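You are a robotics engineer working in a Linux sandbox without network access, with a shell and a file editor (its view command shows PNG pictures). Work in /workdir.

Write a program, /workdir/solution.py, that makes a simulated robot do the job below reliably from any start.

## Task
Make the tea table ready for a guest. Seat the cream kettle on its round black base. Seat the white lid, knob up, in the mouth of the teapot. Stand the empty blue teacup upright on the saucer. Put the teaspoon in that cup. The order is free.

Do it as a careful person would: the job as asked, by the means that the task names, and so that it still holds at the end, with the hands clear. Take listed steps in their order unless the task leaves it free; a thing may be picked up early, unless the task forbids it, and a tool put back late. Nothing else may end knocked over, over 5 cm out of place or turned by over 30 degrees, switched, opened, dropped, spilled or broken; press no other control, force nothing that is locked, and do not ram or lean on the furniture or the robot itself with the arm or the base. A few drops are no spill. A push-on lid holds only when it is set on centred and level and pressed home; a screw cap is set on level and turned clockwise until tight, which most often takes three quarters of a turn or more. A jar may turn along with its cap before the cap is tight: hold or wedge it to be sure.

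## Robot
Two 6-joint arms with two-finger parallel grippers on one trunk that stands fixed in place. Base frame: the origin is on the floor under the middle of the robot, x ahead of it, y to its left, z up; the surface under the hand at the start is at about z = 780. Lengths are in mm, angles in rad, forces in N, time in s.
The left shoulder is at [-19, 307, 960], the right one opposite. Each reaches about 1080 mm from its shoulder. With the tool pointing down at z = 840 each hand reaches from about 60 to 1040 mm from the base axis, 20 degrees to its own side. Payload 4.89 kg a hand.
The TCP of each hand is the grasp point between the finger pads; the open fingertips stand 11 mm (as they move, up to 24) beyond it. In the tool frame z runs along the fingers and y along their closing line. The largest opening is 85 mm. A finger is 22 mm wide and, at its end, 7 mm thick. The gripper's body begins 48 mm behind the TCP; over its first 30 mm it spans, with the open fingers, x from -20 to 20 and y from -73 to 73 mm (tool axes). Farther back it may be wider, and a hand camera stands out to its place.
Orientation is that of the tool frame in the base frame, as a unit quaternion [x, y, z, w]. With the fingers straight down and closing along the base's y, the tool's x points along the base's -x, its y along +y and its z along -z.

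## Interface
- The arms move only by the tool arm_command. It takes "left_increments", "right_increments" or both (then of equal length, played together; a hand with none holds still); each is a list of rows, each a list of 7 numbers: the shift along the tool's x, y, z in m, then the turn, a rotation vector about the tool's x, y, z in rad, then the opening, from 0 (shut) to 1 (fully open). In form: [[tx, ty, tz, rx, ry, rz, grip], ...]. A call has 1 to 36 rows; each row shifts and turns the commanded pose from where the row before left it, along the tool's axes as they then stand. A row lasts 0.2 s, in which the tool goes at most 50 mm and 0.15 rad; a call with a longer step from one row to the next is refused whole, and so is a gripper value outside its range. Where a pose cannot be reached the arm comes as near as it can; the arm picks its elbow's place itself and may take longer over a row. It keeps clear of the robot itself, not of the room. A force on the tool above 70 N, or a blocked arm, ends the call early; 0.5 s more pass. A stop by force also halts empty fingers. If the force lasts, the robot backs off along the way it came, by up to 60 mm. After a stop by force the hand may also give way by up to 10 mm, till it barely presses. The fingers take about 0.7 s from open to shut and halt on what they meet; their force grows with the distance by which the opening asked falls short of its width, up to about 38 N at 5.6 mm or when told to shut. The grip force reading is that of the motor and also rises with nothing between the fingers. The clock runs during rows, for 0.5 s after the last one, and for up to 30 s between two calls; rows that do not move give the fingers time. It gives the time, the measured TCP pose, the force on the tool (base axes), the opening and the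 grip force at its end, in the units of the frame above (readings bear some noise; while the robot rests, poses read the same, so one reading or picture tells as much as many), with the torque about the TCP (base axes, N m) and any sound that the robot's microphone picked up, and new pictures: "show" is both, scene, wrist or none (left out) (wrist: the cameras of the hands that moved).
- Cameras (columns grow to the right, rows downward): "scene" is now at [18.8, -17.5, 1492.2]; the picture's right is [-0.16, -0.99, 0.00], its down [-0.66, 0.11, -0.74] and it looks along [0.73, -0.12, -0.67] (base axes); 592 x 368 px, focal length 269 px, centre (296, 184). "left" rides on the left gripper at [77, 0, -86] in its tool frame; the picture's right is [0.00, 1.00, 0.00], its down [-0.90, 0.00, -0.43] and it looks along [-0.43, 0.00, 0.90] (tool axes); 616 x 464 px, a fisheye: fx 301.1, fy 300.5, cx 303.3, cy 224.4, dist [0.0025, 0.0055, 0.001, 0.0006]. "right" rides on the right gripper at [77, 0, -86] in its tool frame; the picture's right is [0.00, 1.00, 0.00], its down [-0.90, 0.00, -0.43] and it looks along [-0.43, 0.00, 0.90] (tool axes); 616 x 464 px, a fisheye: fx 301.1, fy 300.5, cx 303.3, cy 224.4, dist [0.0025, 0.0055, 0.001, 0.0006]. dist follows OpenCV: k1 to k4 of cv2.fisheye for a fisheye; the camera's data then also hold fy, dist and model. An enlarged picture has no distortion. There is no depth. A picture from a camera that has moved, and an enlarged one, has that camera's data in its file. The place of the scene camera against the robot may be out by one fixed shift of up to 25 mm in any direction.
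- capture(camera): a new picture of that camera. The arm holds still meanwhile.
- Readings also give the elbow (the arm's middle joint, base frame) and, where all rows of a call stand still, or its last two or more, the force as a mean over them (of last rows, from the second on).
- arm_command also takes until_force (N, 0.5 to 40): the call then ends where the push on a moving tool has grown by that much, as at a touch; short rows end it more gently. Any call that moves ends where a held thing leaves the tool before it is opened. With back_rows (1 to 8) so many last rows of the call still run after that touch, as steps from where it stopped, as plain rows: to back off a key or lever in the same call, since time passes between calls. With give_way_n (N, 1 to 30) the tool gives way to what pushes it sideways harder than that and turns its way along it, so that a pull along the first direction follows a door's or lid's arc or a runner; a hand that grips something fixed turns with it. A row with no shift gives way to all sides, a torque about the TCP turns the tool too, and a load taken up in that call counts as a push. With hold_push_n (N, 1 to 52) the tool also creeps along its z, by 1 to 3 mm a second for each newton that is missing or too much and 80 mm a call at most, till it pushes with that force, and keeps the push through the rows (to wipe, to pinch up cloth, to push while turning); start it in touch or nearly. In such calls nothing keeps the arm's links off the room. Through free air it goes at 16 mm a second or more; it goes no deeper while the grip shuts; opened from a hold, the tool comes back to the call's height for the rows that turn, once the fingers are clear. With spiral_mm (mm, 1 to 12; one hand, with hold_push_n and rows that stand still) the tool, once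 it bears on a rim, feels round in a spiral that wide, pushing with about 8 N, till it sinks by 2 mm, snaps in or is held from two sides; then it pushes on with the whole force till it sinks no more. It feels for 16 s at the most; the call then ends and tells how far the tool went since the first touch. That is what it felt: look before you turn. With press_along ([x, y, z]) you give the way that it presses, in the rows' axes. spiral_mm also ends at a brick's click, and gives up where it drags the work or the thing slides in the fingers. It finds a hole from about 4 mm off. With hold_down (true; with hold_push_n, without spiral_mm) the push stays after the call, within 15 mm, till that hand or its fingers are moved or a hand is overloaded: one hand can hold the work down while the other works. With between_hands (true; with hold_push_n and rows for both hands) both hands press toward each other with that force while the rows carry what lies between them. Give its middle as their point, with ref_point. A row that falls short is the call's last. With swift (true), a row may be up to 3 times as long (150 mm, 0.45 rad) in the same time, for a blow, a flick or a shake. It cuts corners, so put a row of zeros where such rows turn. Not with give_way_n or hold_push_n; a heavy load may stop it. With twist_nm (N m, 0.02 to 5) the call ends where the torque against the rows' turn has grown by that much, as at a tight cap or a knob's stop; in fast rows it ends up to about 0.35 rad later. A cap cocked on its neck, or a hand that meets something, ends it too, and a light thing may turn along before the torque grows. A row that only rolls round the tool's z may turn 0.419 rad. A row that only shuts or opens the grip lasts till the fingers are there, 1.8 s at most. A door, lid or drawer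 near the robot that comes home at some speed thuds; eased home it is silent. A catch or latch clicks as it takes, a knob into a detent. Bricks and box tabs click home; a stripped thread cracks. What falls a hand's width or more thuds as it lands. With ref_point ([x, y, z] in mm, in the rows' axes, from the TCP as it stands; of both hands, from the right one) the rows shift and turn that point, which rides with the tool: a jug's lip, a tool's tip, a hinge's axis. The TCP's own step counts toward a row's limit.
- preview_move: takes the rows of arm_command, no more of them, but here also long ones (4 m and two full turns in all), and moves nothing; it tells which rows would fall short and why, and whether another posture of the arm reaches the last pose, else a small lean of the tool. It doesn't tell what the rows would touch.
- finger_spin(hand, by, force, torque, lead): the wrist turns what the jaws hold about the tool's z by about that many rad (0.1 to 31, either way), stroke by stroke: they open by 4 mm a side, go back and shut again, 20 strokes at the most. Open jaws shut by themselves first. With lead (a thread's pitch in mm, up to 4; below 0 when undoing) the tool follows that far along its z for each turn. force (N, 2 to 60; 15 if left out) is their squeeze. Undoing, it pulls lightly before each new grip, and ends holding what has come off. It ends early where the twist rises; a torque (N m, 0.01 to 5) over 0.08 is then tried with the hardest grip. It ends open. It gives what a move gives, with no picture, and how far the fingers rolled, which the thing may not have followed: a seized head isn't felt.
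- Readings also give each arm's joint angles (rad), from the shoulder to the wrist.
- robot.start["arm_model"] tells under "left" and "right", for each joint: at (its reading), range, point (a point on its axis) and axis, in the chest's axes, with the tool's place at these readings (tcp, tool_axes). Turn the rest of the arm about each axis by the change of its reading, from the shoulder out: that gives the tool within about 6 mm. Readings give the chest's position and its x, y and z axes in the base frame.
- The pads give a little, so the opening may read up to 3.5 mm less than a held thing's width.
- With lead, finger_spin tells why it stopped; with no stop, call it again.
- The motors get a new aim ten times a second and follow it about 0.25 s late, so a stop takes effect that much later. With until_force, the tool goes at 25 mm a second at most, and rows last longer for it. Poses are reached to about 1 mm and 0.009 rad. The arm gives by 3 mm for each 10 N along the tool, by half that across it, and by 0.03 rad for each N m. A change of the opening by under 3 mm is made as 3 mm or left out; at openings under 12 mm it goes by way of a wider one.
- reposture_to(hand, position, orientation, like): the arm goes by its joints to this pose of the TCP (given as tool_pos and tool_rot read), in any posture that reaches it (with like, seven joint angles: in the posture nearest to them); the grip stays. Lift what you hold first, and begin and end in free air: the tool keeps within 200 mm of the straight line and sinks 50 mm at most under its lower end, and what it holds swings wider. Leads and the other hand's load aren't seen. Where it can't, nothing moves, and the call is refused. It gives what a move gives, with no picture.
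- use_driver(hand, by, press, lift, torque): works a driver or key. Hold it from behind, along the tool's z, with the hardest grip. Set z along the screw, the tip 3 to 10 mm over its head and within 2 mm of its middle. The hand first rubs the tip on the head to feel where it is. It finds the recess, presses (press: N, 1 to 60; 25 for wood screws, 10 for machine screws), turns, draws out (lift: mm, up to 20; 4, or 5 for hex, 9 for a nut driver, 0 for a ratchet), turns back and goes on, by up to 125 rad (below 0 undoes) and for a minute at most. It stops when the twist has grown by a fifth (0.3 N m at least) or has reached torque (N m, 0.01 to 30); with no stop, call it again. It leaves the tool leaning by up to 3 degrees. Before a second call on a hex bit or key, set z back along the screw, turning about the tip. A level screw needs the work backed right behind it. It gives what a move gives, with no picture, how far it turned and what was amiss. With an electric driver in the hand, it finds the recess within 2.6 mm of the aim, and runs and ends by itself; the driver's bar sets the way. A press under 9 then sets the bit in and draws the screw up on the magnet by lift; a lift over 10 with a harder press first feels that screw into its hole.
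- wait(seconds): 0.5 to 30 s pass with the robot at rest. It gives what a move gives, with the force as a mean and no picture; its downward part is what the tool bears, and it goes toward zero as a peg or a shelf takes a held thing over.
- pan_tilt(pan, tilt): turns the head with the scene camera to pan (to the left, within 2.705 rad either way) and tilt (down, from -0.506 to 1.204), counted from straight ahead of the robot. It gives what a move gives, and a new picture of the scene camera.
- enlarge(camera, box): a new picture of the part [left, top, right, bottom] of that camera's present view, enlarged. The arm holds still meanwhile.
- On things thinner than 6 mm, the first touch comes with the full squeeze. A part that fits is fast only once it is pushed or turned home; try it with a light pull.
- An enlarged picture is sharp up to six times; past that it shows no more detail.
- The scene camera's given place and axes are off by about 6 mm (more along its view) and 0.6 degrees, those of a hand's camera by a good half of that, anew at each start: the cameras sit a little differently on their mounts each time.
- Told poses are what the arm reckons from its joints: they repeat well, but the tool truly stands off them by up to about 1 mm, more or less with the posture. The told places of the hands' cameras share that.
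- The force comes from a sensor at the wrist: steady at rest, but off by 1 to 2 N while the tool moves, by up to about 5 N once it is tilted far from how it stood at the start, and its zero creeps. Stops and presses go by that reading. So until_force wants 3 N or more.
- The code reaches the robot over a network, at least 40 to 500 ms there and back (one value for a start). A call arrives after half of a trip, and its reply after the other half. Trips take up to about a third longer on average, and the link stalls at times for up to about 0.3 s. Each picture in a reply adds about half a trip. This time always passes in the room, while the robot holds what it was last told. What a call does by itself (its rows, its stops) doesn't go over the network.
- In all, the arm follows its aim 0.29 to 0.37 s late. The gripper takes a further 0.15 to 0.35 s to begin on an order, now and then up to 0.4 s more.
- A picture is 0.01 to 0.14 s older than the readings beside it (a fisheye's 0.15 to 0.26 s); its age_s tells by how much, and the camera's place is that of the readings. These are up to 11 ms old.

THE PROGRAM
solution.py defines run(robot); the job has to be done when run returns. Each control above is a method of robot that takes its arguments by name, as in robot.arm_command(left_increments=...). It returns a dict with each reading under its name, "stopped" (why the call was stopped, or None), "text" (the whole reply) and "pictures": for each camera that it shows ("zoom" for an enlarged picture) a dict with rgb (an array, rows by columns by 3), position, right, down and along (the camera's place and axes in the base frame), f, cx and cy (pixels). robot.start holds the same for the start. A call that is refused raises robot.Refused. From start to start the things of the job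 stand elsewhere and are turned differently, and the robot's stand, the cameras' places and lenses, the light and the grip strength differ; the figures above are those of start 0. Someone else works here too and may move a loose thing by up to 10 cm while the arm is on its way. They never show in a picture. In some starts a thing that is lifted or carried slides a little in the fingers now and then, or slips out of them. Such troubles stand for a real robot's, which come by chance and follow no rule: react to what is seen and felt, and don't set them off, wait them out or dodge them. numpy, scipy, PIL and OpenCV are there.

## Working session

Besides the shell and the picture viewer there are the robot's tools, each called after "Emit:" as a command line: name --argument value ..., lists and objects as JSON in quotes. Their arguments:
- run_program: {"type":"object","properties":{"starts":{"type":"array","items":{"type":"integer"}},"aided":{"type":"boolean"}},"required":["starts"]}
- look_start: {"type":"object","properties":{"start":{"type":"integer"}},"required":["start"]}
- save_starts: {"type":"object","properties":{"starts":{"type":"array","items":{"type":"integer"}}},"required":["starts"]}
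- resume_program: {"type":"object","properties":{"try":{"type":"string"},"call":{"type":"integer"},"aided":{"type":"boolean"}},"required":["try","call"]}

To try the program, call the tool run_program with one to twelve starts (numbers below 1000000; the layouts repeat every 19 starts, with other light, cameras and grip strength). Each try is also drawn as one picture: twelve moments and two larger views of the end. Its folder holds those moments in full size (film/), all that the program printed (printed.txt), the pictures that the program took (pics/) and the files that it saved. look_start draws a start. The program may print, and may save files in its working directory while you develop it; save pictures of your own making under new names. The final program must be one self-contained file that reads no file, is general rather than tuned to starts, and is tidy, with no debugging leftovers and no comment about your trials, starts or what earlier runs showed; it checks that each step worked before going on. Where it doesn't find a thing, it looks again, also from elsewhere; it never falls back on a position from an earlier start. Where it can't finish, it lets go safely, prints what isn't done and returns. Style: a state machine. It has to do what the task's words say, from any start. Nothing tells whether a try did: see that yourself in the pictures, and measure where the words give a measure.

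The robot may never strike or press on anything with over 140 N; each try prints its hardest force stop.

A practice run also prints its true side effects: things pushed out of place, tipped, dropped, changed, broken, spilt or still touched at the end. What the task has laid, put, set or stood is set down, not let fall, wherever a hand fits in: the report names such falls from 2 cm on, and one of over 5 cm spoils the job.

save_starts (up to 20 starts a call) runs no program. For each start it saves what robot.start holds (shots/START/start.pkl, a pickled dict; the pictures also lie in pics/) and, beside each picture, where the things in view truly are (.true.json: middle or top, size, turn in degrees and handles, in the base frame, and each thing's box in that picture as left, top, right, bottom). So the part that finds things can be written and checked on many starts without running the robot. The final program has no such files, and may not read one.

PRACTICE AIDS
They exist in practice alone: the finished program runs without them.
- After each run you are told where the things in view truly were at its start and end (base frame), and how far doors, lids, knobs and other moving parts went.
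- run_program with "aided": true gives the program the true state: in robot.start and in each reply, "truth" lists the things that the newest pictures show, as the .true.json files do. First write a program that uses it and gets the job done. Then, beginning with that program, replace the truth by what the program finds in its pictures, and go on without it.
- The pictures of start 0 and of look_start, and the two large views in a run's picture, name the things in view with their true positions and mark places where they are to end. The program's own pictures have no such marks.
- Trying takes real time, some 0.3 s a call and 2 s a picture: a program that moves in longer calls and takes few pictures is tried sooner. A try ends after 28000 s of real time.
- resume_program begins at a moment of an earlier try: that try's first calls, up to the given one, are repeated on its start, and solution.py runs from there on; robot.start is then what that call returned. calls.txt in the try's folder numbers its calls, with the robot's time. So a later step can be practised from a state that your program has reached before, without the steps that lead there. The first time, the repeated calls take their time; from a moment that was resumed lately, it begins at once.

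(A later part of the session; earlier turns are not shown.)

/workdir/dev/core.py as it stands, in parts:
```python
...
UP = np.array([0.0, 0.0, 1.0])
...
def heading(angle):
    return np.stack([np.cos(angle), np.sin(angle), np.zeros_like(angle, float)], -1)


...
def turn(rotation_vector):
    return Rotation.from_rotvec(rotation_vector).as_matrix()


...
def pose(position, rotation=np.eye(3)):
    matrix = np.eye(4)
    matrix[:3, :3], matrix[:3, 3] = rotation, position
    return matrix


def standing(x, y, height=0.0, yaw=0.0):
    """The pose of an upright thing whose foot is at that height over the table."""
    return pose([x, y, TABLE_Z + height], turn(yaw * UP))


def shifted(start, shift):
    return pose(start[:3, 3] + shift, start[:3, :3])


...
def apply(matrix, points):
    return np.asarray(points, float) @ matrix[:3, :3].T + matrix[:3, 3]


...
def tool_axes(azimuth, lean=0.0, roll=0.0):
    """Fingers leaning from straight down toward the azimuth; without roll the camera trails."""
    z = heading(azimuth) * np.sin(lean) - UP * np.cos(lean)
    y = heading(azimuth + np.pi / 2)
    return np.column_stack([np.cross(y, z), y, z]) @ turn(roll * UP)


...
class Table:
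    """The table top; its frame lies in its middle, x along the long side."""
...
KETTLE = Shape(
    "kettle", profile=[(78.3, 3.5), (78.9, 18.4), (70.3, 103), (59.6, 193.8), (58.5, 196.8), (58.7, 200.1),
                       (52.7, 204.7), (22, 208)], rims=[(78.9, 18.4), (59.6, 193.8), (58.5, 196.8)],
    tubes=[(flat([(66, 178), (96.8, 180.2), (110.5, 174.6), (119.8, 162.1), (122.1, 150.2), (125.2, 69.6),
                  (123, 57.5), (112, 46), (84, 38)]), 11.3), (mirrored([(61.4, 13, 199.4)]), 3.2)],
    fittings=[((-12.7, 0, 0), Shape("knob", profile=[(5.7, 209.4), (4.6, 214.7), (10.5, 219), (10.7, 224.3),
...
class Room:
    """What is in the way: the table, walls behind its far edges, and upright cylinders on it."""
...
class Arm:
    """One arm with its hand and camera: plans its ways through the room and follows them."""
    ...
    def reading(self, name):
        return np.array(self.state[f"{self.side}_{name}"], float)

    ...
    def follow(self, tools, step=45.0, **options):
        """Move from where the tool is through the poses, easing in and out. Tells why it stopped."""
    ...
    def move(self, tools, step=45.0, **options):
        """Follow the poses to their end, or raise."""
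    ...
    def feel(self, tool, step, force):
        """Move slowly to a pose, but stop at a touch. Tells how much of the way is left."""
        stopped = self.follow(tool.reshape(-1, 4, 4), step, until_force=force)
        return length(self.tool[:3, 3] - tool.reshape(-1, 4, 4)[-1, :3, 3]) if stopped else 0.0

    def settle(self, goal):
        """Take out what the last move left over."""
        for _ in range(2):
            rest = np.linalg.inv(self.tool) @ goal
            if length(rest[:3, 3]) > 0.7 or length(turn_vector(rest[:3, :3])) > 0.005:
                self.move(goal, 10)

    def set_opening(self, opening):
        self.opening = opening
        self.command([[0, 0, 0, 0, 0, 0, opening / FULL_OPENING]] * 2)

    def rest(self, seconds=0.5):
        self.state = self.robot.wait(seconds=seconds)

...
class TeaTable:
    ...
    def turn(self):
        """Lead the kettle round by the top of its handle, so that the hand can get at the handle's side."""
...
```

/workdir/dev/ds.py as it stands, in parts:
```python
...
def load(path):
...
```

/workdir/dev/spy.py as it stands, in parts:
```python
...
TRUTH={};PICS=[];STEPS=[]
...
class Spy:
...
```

View /tmp/v1.png

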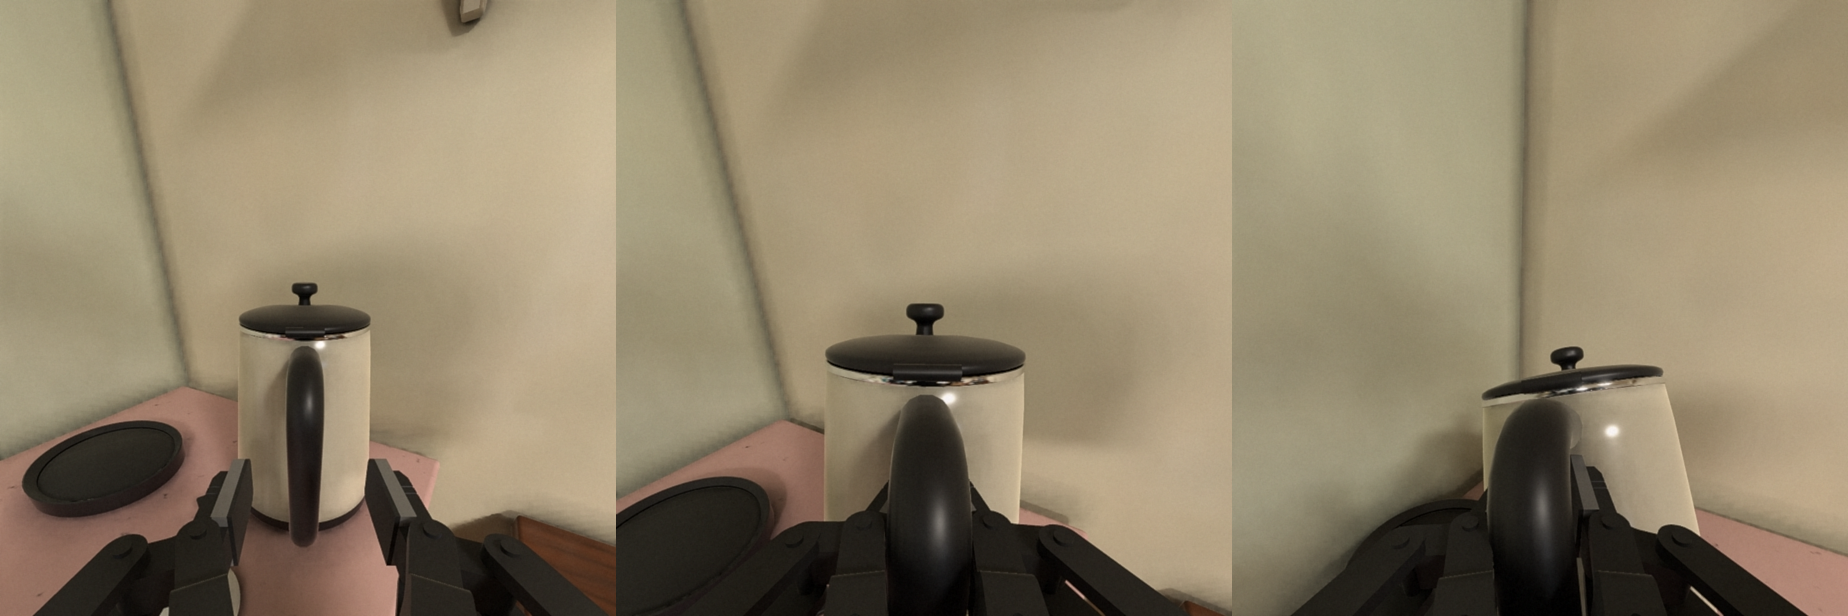

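```bash
cd /workdir && cat > dev/wraptest.py <<'E'
import sys,pickle,types; sys.path.insert(0,'/workdir/dev')
from spy import *
def kt(t):
    y=np.radians(t['yaw']);th=max(t['foot_top_z'][1]-t['foot_top_z'][0]-196,0)/216
    return np.array([*t['centre'][:2],np.mean(t['foot_top_z'])]),y,th
def wraptests(robot,tests,shot=1,ups=(10,20)):
    out=sys.stdout;sys.stdout=open('log.txt','w',buffering=1)
    spy=Spy(robot);now=robot.start;spy.start=pickle.load(open(f'/workdir/shots/{shot}/start.pkl','rb'))
    arm=Arm(spy,'right',Room(Table(798,-220,-np.pi/4)));arm.rest();arm.opening=51
    def K():
        spy.enlarge(camera='right',box=[100,0,500,300]);return TRUTH[KETTLE][1]
    def info(tag):
        arm.rest(1.0);t=K();c,y,th=kt(t);lean=np.degrees(np.arccos(-arm.tool[2,2]))
        print(f'   {tag}: tilt {np.degrees(th):.1f} low {t["foot_top_z"][0]-840:.0f} lean {lean:.1f} w {arm.width:.1f} ff {arm.reading("finger_force"):.0f} F {arm.reading("contact_force")} T {arm.reading("torque")} c {(np.linalg.inv(arm.tool)@[*c,1])[:3]}')
        return np.degrees(th)
    for lean,r,z in tests:
        arm.rest();c,y,th=kt(K());P=standing(*(c[:2]-31.5*heading(y)[:2]),0,y)
        tool=P@pose([r,0,z],tool_axes(np.pi,np.radians(lean),np.pi));print('==',lean,r,z)
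        arm.move(shifted(tool,70*heading(y)),10);left=arm.feel(tool,4,8)
        if not left: arm.settle(tool)
        arm.set_opening(0);info(f'shut left{left:.0f} at {apply(np.linalg.inv(P),arm.tool[:3,3])}')
        arm.follow(shifted(arm.tool,35*UP)[None],6);t0=info('lift');up=arm.tool
        if t0<7:
            for u in ups:
                arm.follow(pose(up[:3,3]+u*1.5*UP,turn(np.radians(u)*np.cross(UP,heading(y)))@up[:3,:3])[None],6)
                if abs(info(f'up{u}')-u)>9: break
            arm.follow(up[None],6);info('back')
        arm.follow(tool[None],4);arm.set_opening(70);arm.follow(shifted(tool,70*heading(y))[None],10);arm.set_opening(51)
    sys.stdout.close();sys.stdout=out
E
cat > solution.py <<'E'
import sys; sys.path.insert(0,'/workdir/dev')
from wraptest import *
def run(robot):
    wraptests(robot,[(85,88,155),(100,90,153),(92,88,155),(75,89,154),(100,94,153),(85,92,155)],ups=(8,))
E
```

```text
(no output)
```

Emit:
resume_program --try "014_start1" --call 73 --aided true

```text
start 1: the program ran to its end; ended at 335 s after 112 calls; force stops 0; side effects: none; picture: runs/015_start1/film.png
truly, at the start (base frame, mm): kettle middle [935.0, -606.0, 938.0], turned -115.0 degrees; kettle base middle [1021.0, -284.0, 851.0], turned -164.0 degrees; teapot lid middle [802.0, -395.0, 860.0], turned 116.0 degrees; teapot middle [780.0, 26.0, 899.0], turned -60.0 degrees; floral teacup middle [663.0, -334.0, 868.0], turned -46.0 degrees; floral saucer middle [467.0, -166.0, 849.0], turned 104.0 degrees; teaspoon middle [723.0, -207.0, 847.0], turned 131.0 degrees; floral teacup middle [510.0, 73.0, 868.0], turned 45.0 degrees; milk jug middle [615.0, 150.0, 890.0], turned 45.0 degrees; Q key middle [419.0, -654.0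, 841.0], slid to -0.0 (shut 0.0, open 6.0); A key middle [397.0, -644.0, 833.0], slid to -0.0 (shut 0.0, open 6.0); Z key middle [375.0, -633.0, 825.0], slid to -0.0 (shut 0.0, open 6.0); W key middle [404.0, -669.0, 841.0], slid to -0.0 (shut 0.0, open 6.0); S key middle [382.0, -658.0, 833.0], slid to -0.0 (shut 0.0, open 6.0); X key middle [360.0, -648.0, 825.0], slid to -0.0 (shut 0.0, open 6.0); E key middle [389.0, -684.0, 841.0], slid to -0.0 (shut 0.0, open 6.0)
truly, at the end (base frame, mm): kettle middle [873.0, -500.0, 938.0], turned 162.0 degrees; kettle base middle [1021.0, -284.0, 851.0], turned -164.0 degrees; teapot lid middle [802.0, -395.0, 860.0], turned 116.0 degrees; teapot middle [780.0, 26.0, 899.0], turned -60.0 degrees; floral teacup middle [663.0, -334.0, 868.0], turned -46.0 degrees; floral saucer middle [467.0, -166.0, 849.0], turned 104.0 degrees; teaspoon middle [723.0, -207.0, 847.0], turned 131.0 degrees; kettle lid middle [899.0, -509.0, 1039.0], turned to -0.0 degrees (shut 0.0, open 82.0); kettle switch middle [880.0, -401.0, 862.0], turned to 0.0 degrees (shut 0.0, open 14.0); floral teacup middle [510.0, 73.0, 868.0], turned 45.0 degrees; milk jug middle [615.0, 150.0, 890.0], turned 45.0 degrees; Q key middle [419.0, -654.0, 841.0], slid to -0.0 (shut 0.0, open 6.0); A key middle [397.0, -644.0, 833.0], slid to -0.0 (shut 0.0, open 6.0); W key middle [404.0, -669.0, 841.0], slid to -0.0 (shut 0.0, open 6.0); Z key middle [375.0, -633.0, 825.0], slid to -0.0 (shut 0.0, open 6.0)
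truly, parts that move: Q key slides from 0 (shut) to 6 (open) mm: -0 at the start, -0 to -0 on the way, -0 at the end; A key slides from 0 (shut) to 6 (open) mm: -0 at the start, -0 to -0 on the way, -0 at the end; Z key slides from 0 (shut) to 6 (open) mm: -0 at the start, -0 to -0 on the way, -0 at the end; W key slides from 0 (shut) to 6 (open) mm: -0 at the start, -0 to -0 on the way, -0 at the end; S key slides from 0 (shut) to 6 (open) mm: -0 at the start, -0 to -0 on the way, -0 at the end; X key slides from 0 (shut) to 6 (open) mm: -0 at the start, -0 to -0 on the way, -0 at the end; E key slides from 0 (shut) to 6 (open) mm: -0 at the start, -0 to -0 on the way, -0 at the end; D key slides from 0 (shut) to 6 (open) mm: -0 at the start, -0 to -0 on the way, -0 at the end
```

```bash
cd /workdir && d=$(ls -d runs/* | tail -1); echo $d; cat $d/log.txt
```

```text
runs/015_start1
== 85 88 155
   shut left0 at [ 88.3   0.  155.2]: tilt 0.0 low 0 lean 84.7 w 22.4 ff 19 F [1.8 4.3 1.8] T [ 0.1  0.3 -0.6] c [-51.7  -0.1  61.9]
   lift: tilt 9.0 low 10 lean 84.6 w 22.4 ff 19 F [  2.7   3.8 -12.2] T [ 0.2  1.  -0.6] c [-58.6  -6.4  55.6]
== 100 90 153
   shut left0 at [ 89.8  -0.2 152.3]: tilt 0.0 low 0 lean 99.6 w 22.7 ff 24 F [3.1 3.  1.7] T [ 0.3  0.6 -0.5] c [-63.3   0.1  48.2]
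   lift: tilt 0.8 low 35 lean 100.3 w 22.7 ff 23 F [  2.2   4.  -11.8] T [ 0.4  1.1 -0.6] c [-63.4   0.3  48.8]
   up8: tilt 8.0 low 42 lean 108.0 w 22.7 ff 23 F [  2.4   3.1 -10.8] T [ 0.5  1.3 -0.4] c [-62.9   0.7  48.4]
   back: tilt 1.1 low 35 lean 100.5 w 22.7 ff 23 F [  2.2   2.9 -11.2] T [ 0.4  1.2 -0.4] c [-63.3   0.4  48.1]
== 92 88 155
   shut left0 at [ 88.7   0.2 154.3]: tilt 0.0 low 0 lean 90.9 w 22.7 ff 19 F [-0.7  4.3  1.9] T [ 0.4  1.2 -0.4] c [-57.    0.   56.4]
   lift: tilt 0.5 low 35 lean 91.6 w 22.7 ff 19 F [  2.3   3.2 -12.5] T [ 0.3  1.  -0.5] c [-57.5   0.1  56.1]
   up8: tilt 8.0 low 41 lean 99.8 w 22.7 ff 19 F [  1.2   3.3 -11.6] T [ 0.4  1.3 -0.5] c [-57.7  -0.5  56.1]
   back: tilt 0.5 low 35 lean 91.5 w 22.7 ff 19 F [  2.2   3.1 -12. ] T [ 0.3  1.1 -0.5] c [-57.6   0.   55.8]
== 75 89 154
   shut left0 at [ 88.8  -0.4 154.3]: tilt 0.0 low 0 lean 75.1 w 22.1 ff 19 F [0.7 2.8 2.6] T [ 0.1  0.4 -0.5] c [-39.7   0.2  69.8]
   lift: tilt 4.8 low 17 lean 74.9 w 22.4 ff 20 F [  2.    2.6 -12.7] T [ 0.2  1.  -0.4] c [-47.9  -0.4  66.2]
   up8: tilt 2.7 low 40 lean 82.7 w 22.4 ff 19 F [  1.3   3.3 -11.8] T [ 0.3  1.2 -0.5] c [-48.4  -0.7  65.6]
   back: tilt 4.5 low 18 lean 75.4 w 22.4 ff 20 F [  2.1   3.4 -11.5] T [ 0.2  1.1 -0.5] c [-48.2  -0.6  66.1]
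== 100 94 153
   shut left0 at [ 93.9   0.2 152.6]: tilt 0.0 low 0 lean 99.1 w 21.1 ff 23 F [3.  4.  2.1] T [ 0.3  0.5 -0.6] c [-63.6  -0.1  52.9]
   lift: tilt 10.9 low -1 lean 100.6 w 24.0 ff 29 F [-1.9  4.6  1.4] T [ 0.2 -0.  -0.6] c [-84.9   0.4  34.2]
== 85 92 155
   shut left0 at [ 91.6  -0.7 154.9]: tilt 0.0 low 0 lean 85.2 w 21.6 ff 19 F [0.7 4.6 1.8] T [ 0.1  0.2 -0.5] c [-51.7   0.8  64.7]
   lift: tilt 13.3 low -3 lean 84.3 w 21.6 ff 19 F [  0.5   2.8 -10.1] T [ 0.2  0.6 -0.5] c [-61.9   3.   52.2]
```

```bash
cd /workdir && cat > solution.py <<'E'
import sys; sys.path.insert(0,'/workdir/dev')
from wraptest import *
def run(robot):
    wraptests(robot,[(96,87,154),(96,90.5,154),(100,88,153),(100,89,149),(104,91,152),(96,88,150),(92,86,155),(96,88,156.5)],ups=(10,20))
E
```

```text
(no output)
```

Emit:
resume_program --try "014_start1" --call 73 --aided true

```text
start 1: the program ran to its end; ended at 472 s after 199 calls; force stops 0; side effects: none; picture: runs/016_start1/film.png
truly, at the start (base frame, mm): kettle middle [935.0, -606.0, 938.0], turned -115.0 degrees; kettle base middle [1021.0, -284.0, 851.0], turned -164.0 degrees; teapot lid middle [802.0, -395.0, 860.0], turned 116.0 degrees; teapot middle [780.0, 26.0, 899.0], turned -60.0 degrees; floral teacup middle [663.0, -334.0, 868.0], turned -46.0 degrees; floral saucer middle [467.0, -166.0, 849.0], turned 104.0 degrees; teaspoon middle [723.0, -207.0, 847.0], turned 131.0 degrees; floral teacup middle [510.0, 73.0, 868.0], turned 45.0 degrees; milk jug middle [615.0, 150.0, 890.0], turned 45.0 degrees; Q key middle [419.0, -654.0, 841.0], slid to -0.0 (shut 0.0, open 6.0); A key middle [397.0, -644.0, 833.0], slid to -0.0 (shut 0.0, open 6.0); Z key middle [375.0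, -633.0, 825.0], slid to -0.0 (shut 0.0, open 6.0); W key middle [404.0, -669.0, 841.0], slid to -0.0 (shut 0.0, open 6.0); S key middle [382.0, -658.0, 833.0], slid to -0.0 (shut 0.0, open 6.0); X key middle [360.0, -648.0, 825.0], slid to -0.0 (shut 0.0, open 6.0); E key middle [389.0, -684.0, 841.0], slid to -0.0 (shut 0.0, open 6.0)
truly, at the end (base frame, mm): kettle middle [890.0, -500.0, 938.0], turned 162.0 degrees; kettle base middle [1021.0, -284.0, 851.0], turned -164.0 degrees; teapot lid middle [802.0, -395.0, 860.0], turned 116.0 degrees; teapot middle [780.0, 26.0, 899.0], turned -60.0 degrees; floral teacup middle [663.0, -334.0, 868.0], turned -46.0 degrees; floral saucer middle [467.0, -166.0, 849.0], turned 104.0 degrees; teaspoon middle [723.0, -207.0, 847.0], turned 131.0 degrees; kettle lid middle [916.0, -509.0, 1039.0], turned to -0.0 degrees (shut 0.0, open 82.0); kettle switch middle [898.0, -401.0, 862.0], turned to 0.0 degrees (shut 0.0, open 14.0); floral teacup middle [510.0, 73.0, 868.0], turned 45.0 degrees; milk jug middle [615.0, 150.0, 890.0], turned 45.0 degrees; Q key middle [419.0, -654.0, 841.0], slid to -0.0 (shut 0.0, open 6.0); A key middle [397.0, -644.0, 833.0], slid to -0.0 (shut 0.0, open 6.0)
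truly, parts that move: Q key slides from 0 (shut) to 6 (open) mm: -0 at the start, -0 to -0 on the way, -0 at the end; A key slides from 0 (shut) to 6 (open) mm: -0 at the start, -0 to -0 on the way, -0 at the end; Z key slides from 0 (shut) to 6 (open) mm: -0 at the start, -0 to -0 on the way, -0 at the end; W key slides from 0 (shut) to 6 (open) mm: -0 at the start, -0 to -0 on the way, -0 at the end; S key slides from 0 (shut) to 6 (open) mm: -0 at the start, -0 to -0 on the way, -0 at the end; X key slides from 0 (shut) to 6 (open) mm: -0 at the start, -0 to -0 on the way, -0 at the end; E key slides from 0 (shut) to 6 (open) mm: -0 at the start, -0 to -0 on the way, -0 at the end; kettle lid turns from 0 (shut) to 82 (open) degrees: -0 at the start, -0 to -0 on the way, -0 at the end
```

```bash
cd /workdir && d=$(ls -d runs/* | tail -1); echo $d; cat $d/log.txt
```

```text
runs/016_start1
== 96 87 154
   shut left0 at [ 87.7  -0.7 153.9]: tilt 0.0 low 0 lean 95.4 w 23.2 ff 24 F [2.  2.6 2.1] T [ 0.3  0.5 -0.5] c [-61.    0.4  50.7]
   lift: tilt 0.5 low 35 lean 95.7 w 23.2 ff 24 F [  1.6   3.8 -12.5] T [ 0.4  1.  -0.6] c [-60.9  -0.6  50.9]
   up10: tilt 9.8 low 43 lean 105.7 w 23.2 ff 24 F [  2.    3.9 -12.7] T [ 0.6  1.1 -0.6] c [-60.9   0.4  51.6]
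   up20: tilt 17.0 low 57 lean 115.8 w 23.2 ff 24 F [  2.4   3.7 -11.8] T [ 0.7  1.2 -0.5] c [-60.6  -0.3  51.4]
   back: tilt 1.1 low 35 lean 96.1 w 23.2 ff 25 F [  1.7   3.6 -11.4] T [ 0.5  1.1 -0.5] c [-60.9  -0.4  50.2]
== 96 90.5 154
   shut left0 at [ 90.8  -0.7 152.9]: tilt 0.0 low 0 lean 95.5 w 22.1 ff 20 F [1.4 4.6 2.5] T [ 0.4  0.9 -0.5] c [-60.2   0.1  53.9]
   lift: tilt 0.3 low 35 lean 95.9 w 22.1 ff 19 F [  1.4   3.3 -12. ] T [ 0.5  1.1 -0.5] c [-60.8  -0.5  53.3]
   up10: tilt 9.5 low 44 lean 105.9 w 22.1 ff 20 F [  1.8   4.1 -11.1] T [ 0.6  1.3 -0.6] c [-60.6  -0.8  53.9]
   up20: tilt 16.7 low 57 lean 115.5 w 22.1 ff 20 F [  2.5   4.  -11.1] T [ 0.7  1.3 -0.6] c [-60.9   0.3  53.4]
   back: tilt 0.3 low 36 lean 96.3 w 21.6 ff 19 F [  2.2   3.4 -11.4] T [ 0.5  1.2 -0.5] c [-60.9  -0.1  53.2]
== 100 88 153
   shut left0 at [ 87.8   0.3 152.5]: tilt 0.0 low 0 lean 99.4 w 23.7 ff 24 F [-0.3  3.7  2.7] T [ 0.4  0.6 -0.5] c [-63.   -0.5  46.6]
   lift: tilt 0.3 low 35 lean 99.9 w 23.7 ff 24 F [  1.8   3.6 -11.8] T [ 0.5  1.  -0.5] c [-63.5  -0.8  47.2]
   up10: tilt 9.8 low 42 lean 110.0 w 23.7 ff 23 F [  1.7   3.9 -11.4] T [ 0.7  1.2 -0.5] c [-63.4  -0.1  46.4]
   up20: tilt 16.7 low 57 lean 119.4 w 23.7 ff 24 F [  3.    3.9 -11.6] T [ 0.8  1.1 -0.5] c [-63.4  -0.3  47.2]
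   back: tilt 1.1 low 35 lean 100.5 w 23.7 ff 24 F [  1.8   3.5 -11.2] T [ 0.5  1.1 -0.5] c [-63.2  -0.1  47.4]
== 100 89 149
   shut left0 at [ 88.9  -0.6 149.5]: tilt 0.0 low 0 lean 99.8 w 23.7 ff 19 F [0.4 4.6 1.4] T [ 0.3 -0.  -0.8] c [-60.6   0.5  47.9]
   lift: tilt 1.9 low 27 lean 99.7 w 23.7 ff 19 F [  2.    3.3 -11.3] T [ 0.5  1.1 -0.5] c [-63.9   0.3  45.9]
   up10: tilt 7.4 low 43 lean 109.8 w 23.7 ff 19 F [  2.7   4.3 -12.4] T [ 0.6  1.  -0.6] c [-63.5   0.1  45.9]
   up20: tilt 15.4 low 54 lean 119.9 w 23.7 ff 19 F [  2.9   3.8 -11.6] T [ 0.7  1.1 -0.5] c [-63.6  -0.   46.3]
   back: tilt 2.1 low 28 lean 100.0 w 23.7 ff 19 F [  2.5   3.9 -11.4] T [ 0.5  1.1 -0.6] c [-63.6   0.5  46.2]
== 104 91 152
   shut left0 at [ 90.9   0.1 152.9]: tilt 0.0 low 0 lean 103.5 w 22.7 ff 25 F [2.7 4.7 2.5] T [ 0.3  0.2 -0.7] c [-67.   -0.1  44.9]
   lift: tilt 0.3 low 35 lean 103.6 w 22.7 ff 25 F [  1.4   3.6 -12. ] T [ 0.5  1.  -0.5] c [-66.8  -0.   45.7]
   up10: tilt 9.8 low 43 lean 113.5 w 22.7 ff 25 F [  2.3   3.5 -11.4] T [ 0.7  1.2 -0.5] c [-66.5   0.5  45.9]
   up20: tilt 17.2 low 57 lean 123.9 w 22.7 ff 26 F [  2.3   3.6 -12.1] T [ 0.7  1.1 -0.5] c [-66.8   0.5  45.5]
   back: tilt 0.5 low 35 lean 103.6 w 22.7 ff 25 F [  2.5   3.6 -11.2] T [ 0.6  1.1 -0.5] c [-66.6   0.1  45.8]
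== 96 88 150
   shut left0 at [ 88.2  -0.2 149.5]: tilt 0.0 low 0 lean 95.7 w 23.2 ff 19 F [2.1 2.6 1.3] T [ 0.2  0.  -0.5] c [-56.9   0.   51.3]
   lift: tilt 2.9 low 23 lean 95.7 w 22.7 ff 19 F [  2.1   3.4 -12.1] T [ 0.4  1.  -0.5] c [-62.    0.   49.4]
   up10: tilt 6.6 low 42 lean 105.4 w 22.7 ff 19 F [  1.8   4.  -12.1] T [ 0.6  1.1 -0.6] c [-62.1  -0.7  49. ]
   up20: tilt 14.3 low 54 lean 115.7 w 22.7 ff 19 F [  2.8   3.  -11.8] T [ 0.6  1.1 -0.5] c [-61.8  -0.4  48.5]
   back: tilt 2.7 low 24 lean 96.2 w 22.7 ff 19 F [  2.    3.1 -11.3] T [ 0.4  1.1 -0.5] c [-61.8  -0.5  48.9]
== 92 86 155
   shut left0 at [ 85.8  -0.  154.6]: tilt 0.0 low 0 lean 91.2 w 24.0 ff 23 F [1.4 3.7 2.4] T [ 0.3  0.7 -0.5] c [-57.7  -0.3  53.1]
   lift: tilt 0.5 low 35 lean 91.8 w 24.0 ff 23 F [  1.9   4.  -11.2] T [ 0.5  1.1 -0.6] c [-57.6  -0.5  53.2]
   up10: tilt 9.8 low 42 lean 101.8 w 24.0 ff 23 F [  2.    3.6 -11.7] T [ 0.6  1.2 -0.6] c [-57.7  -0.5  52.7]
   up20: tilt 17.2 low 56 lean 111.9 w 24.0 ff 23 F [  2.5   3.1 -12.5] T [ 0.6  1.1 -0.5] c [-58.1  -0.8  53.6]
   back: tilt 1.1 low 35 lean 92.1 w 24.0 ff 23 F [  2.    4.2 -11.1] T [ 0.5  1.2 -0.6] c [-57.3  -0.3  53.6]
== 96 88 156.5
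   shut left0 at [ 87.8  -0.3 156.5]: tilt 0.0 low 0 lean 95.4 w 23.7 ff 26 F [3.6 3.5 2. ] T [ 0.3  0.4 -0.6] c [-63.1   0.1  50.4]
   lift: tilt 0.5 low 35 lean 95.6 w 23.7 ff 27 F [  2.6   3.1 -11.9] T [ 0.5  1.  -0.5] c [-63.    0.1  50.6]
   up10: tilt 9.5 low 43 lean 105.6 w 23.7 ff 27 F [  1.7   3.5 -11. ] T [ 0.7  1.3 -0.5] c [-63.2  -0.7  50.1]
   up20: tilt 17.0 low 57 lean 115.5 w 23.2 ff 27 F [  2.9   2.9 -11. ] T [ 0.8  1.2 -0.5] c [-63.   -0.6  50.3]
   back: tilt 1.1 low 35 lean 96.3 w 23.2 ff 26 F [  2.1   2.9 -11.7] T [ 0.5  1.1 -0.5] c [-62.8   0.   49.6]
```

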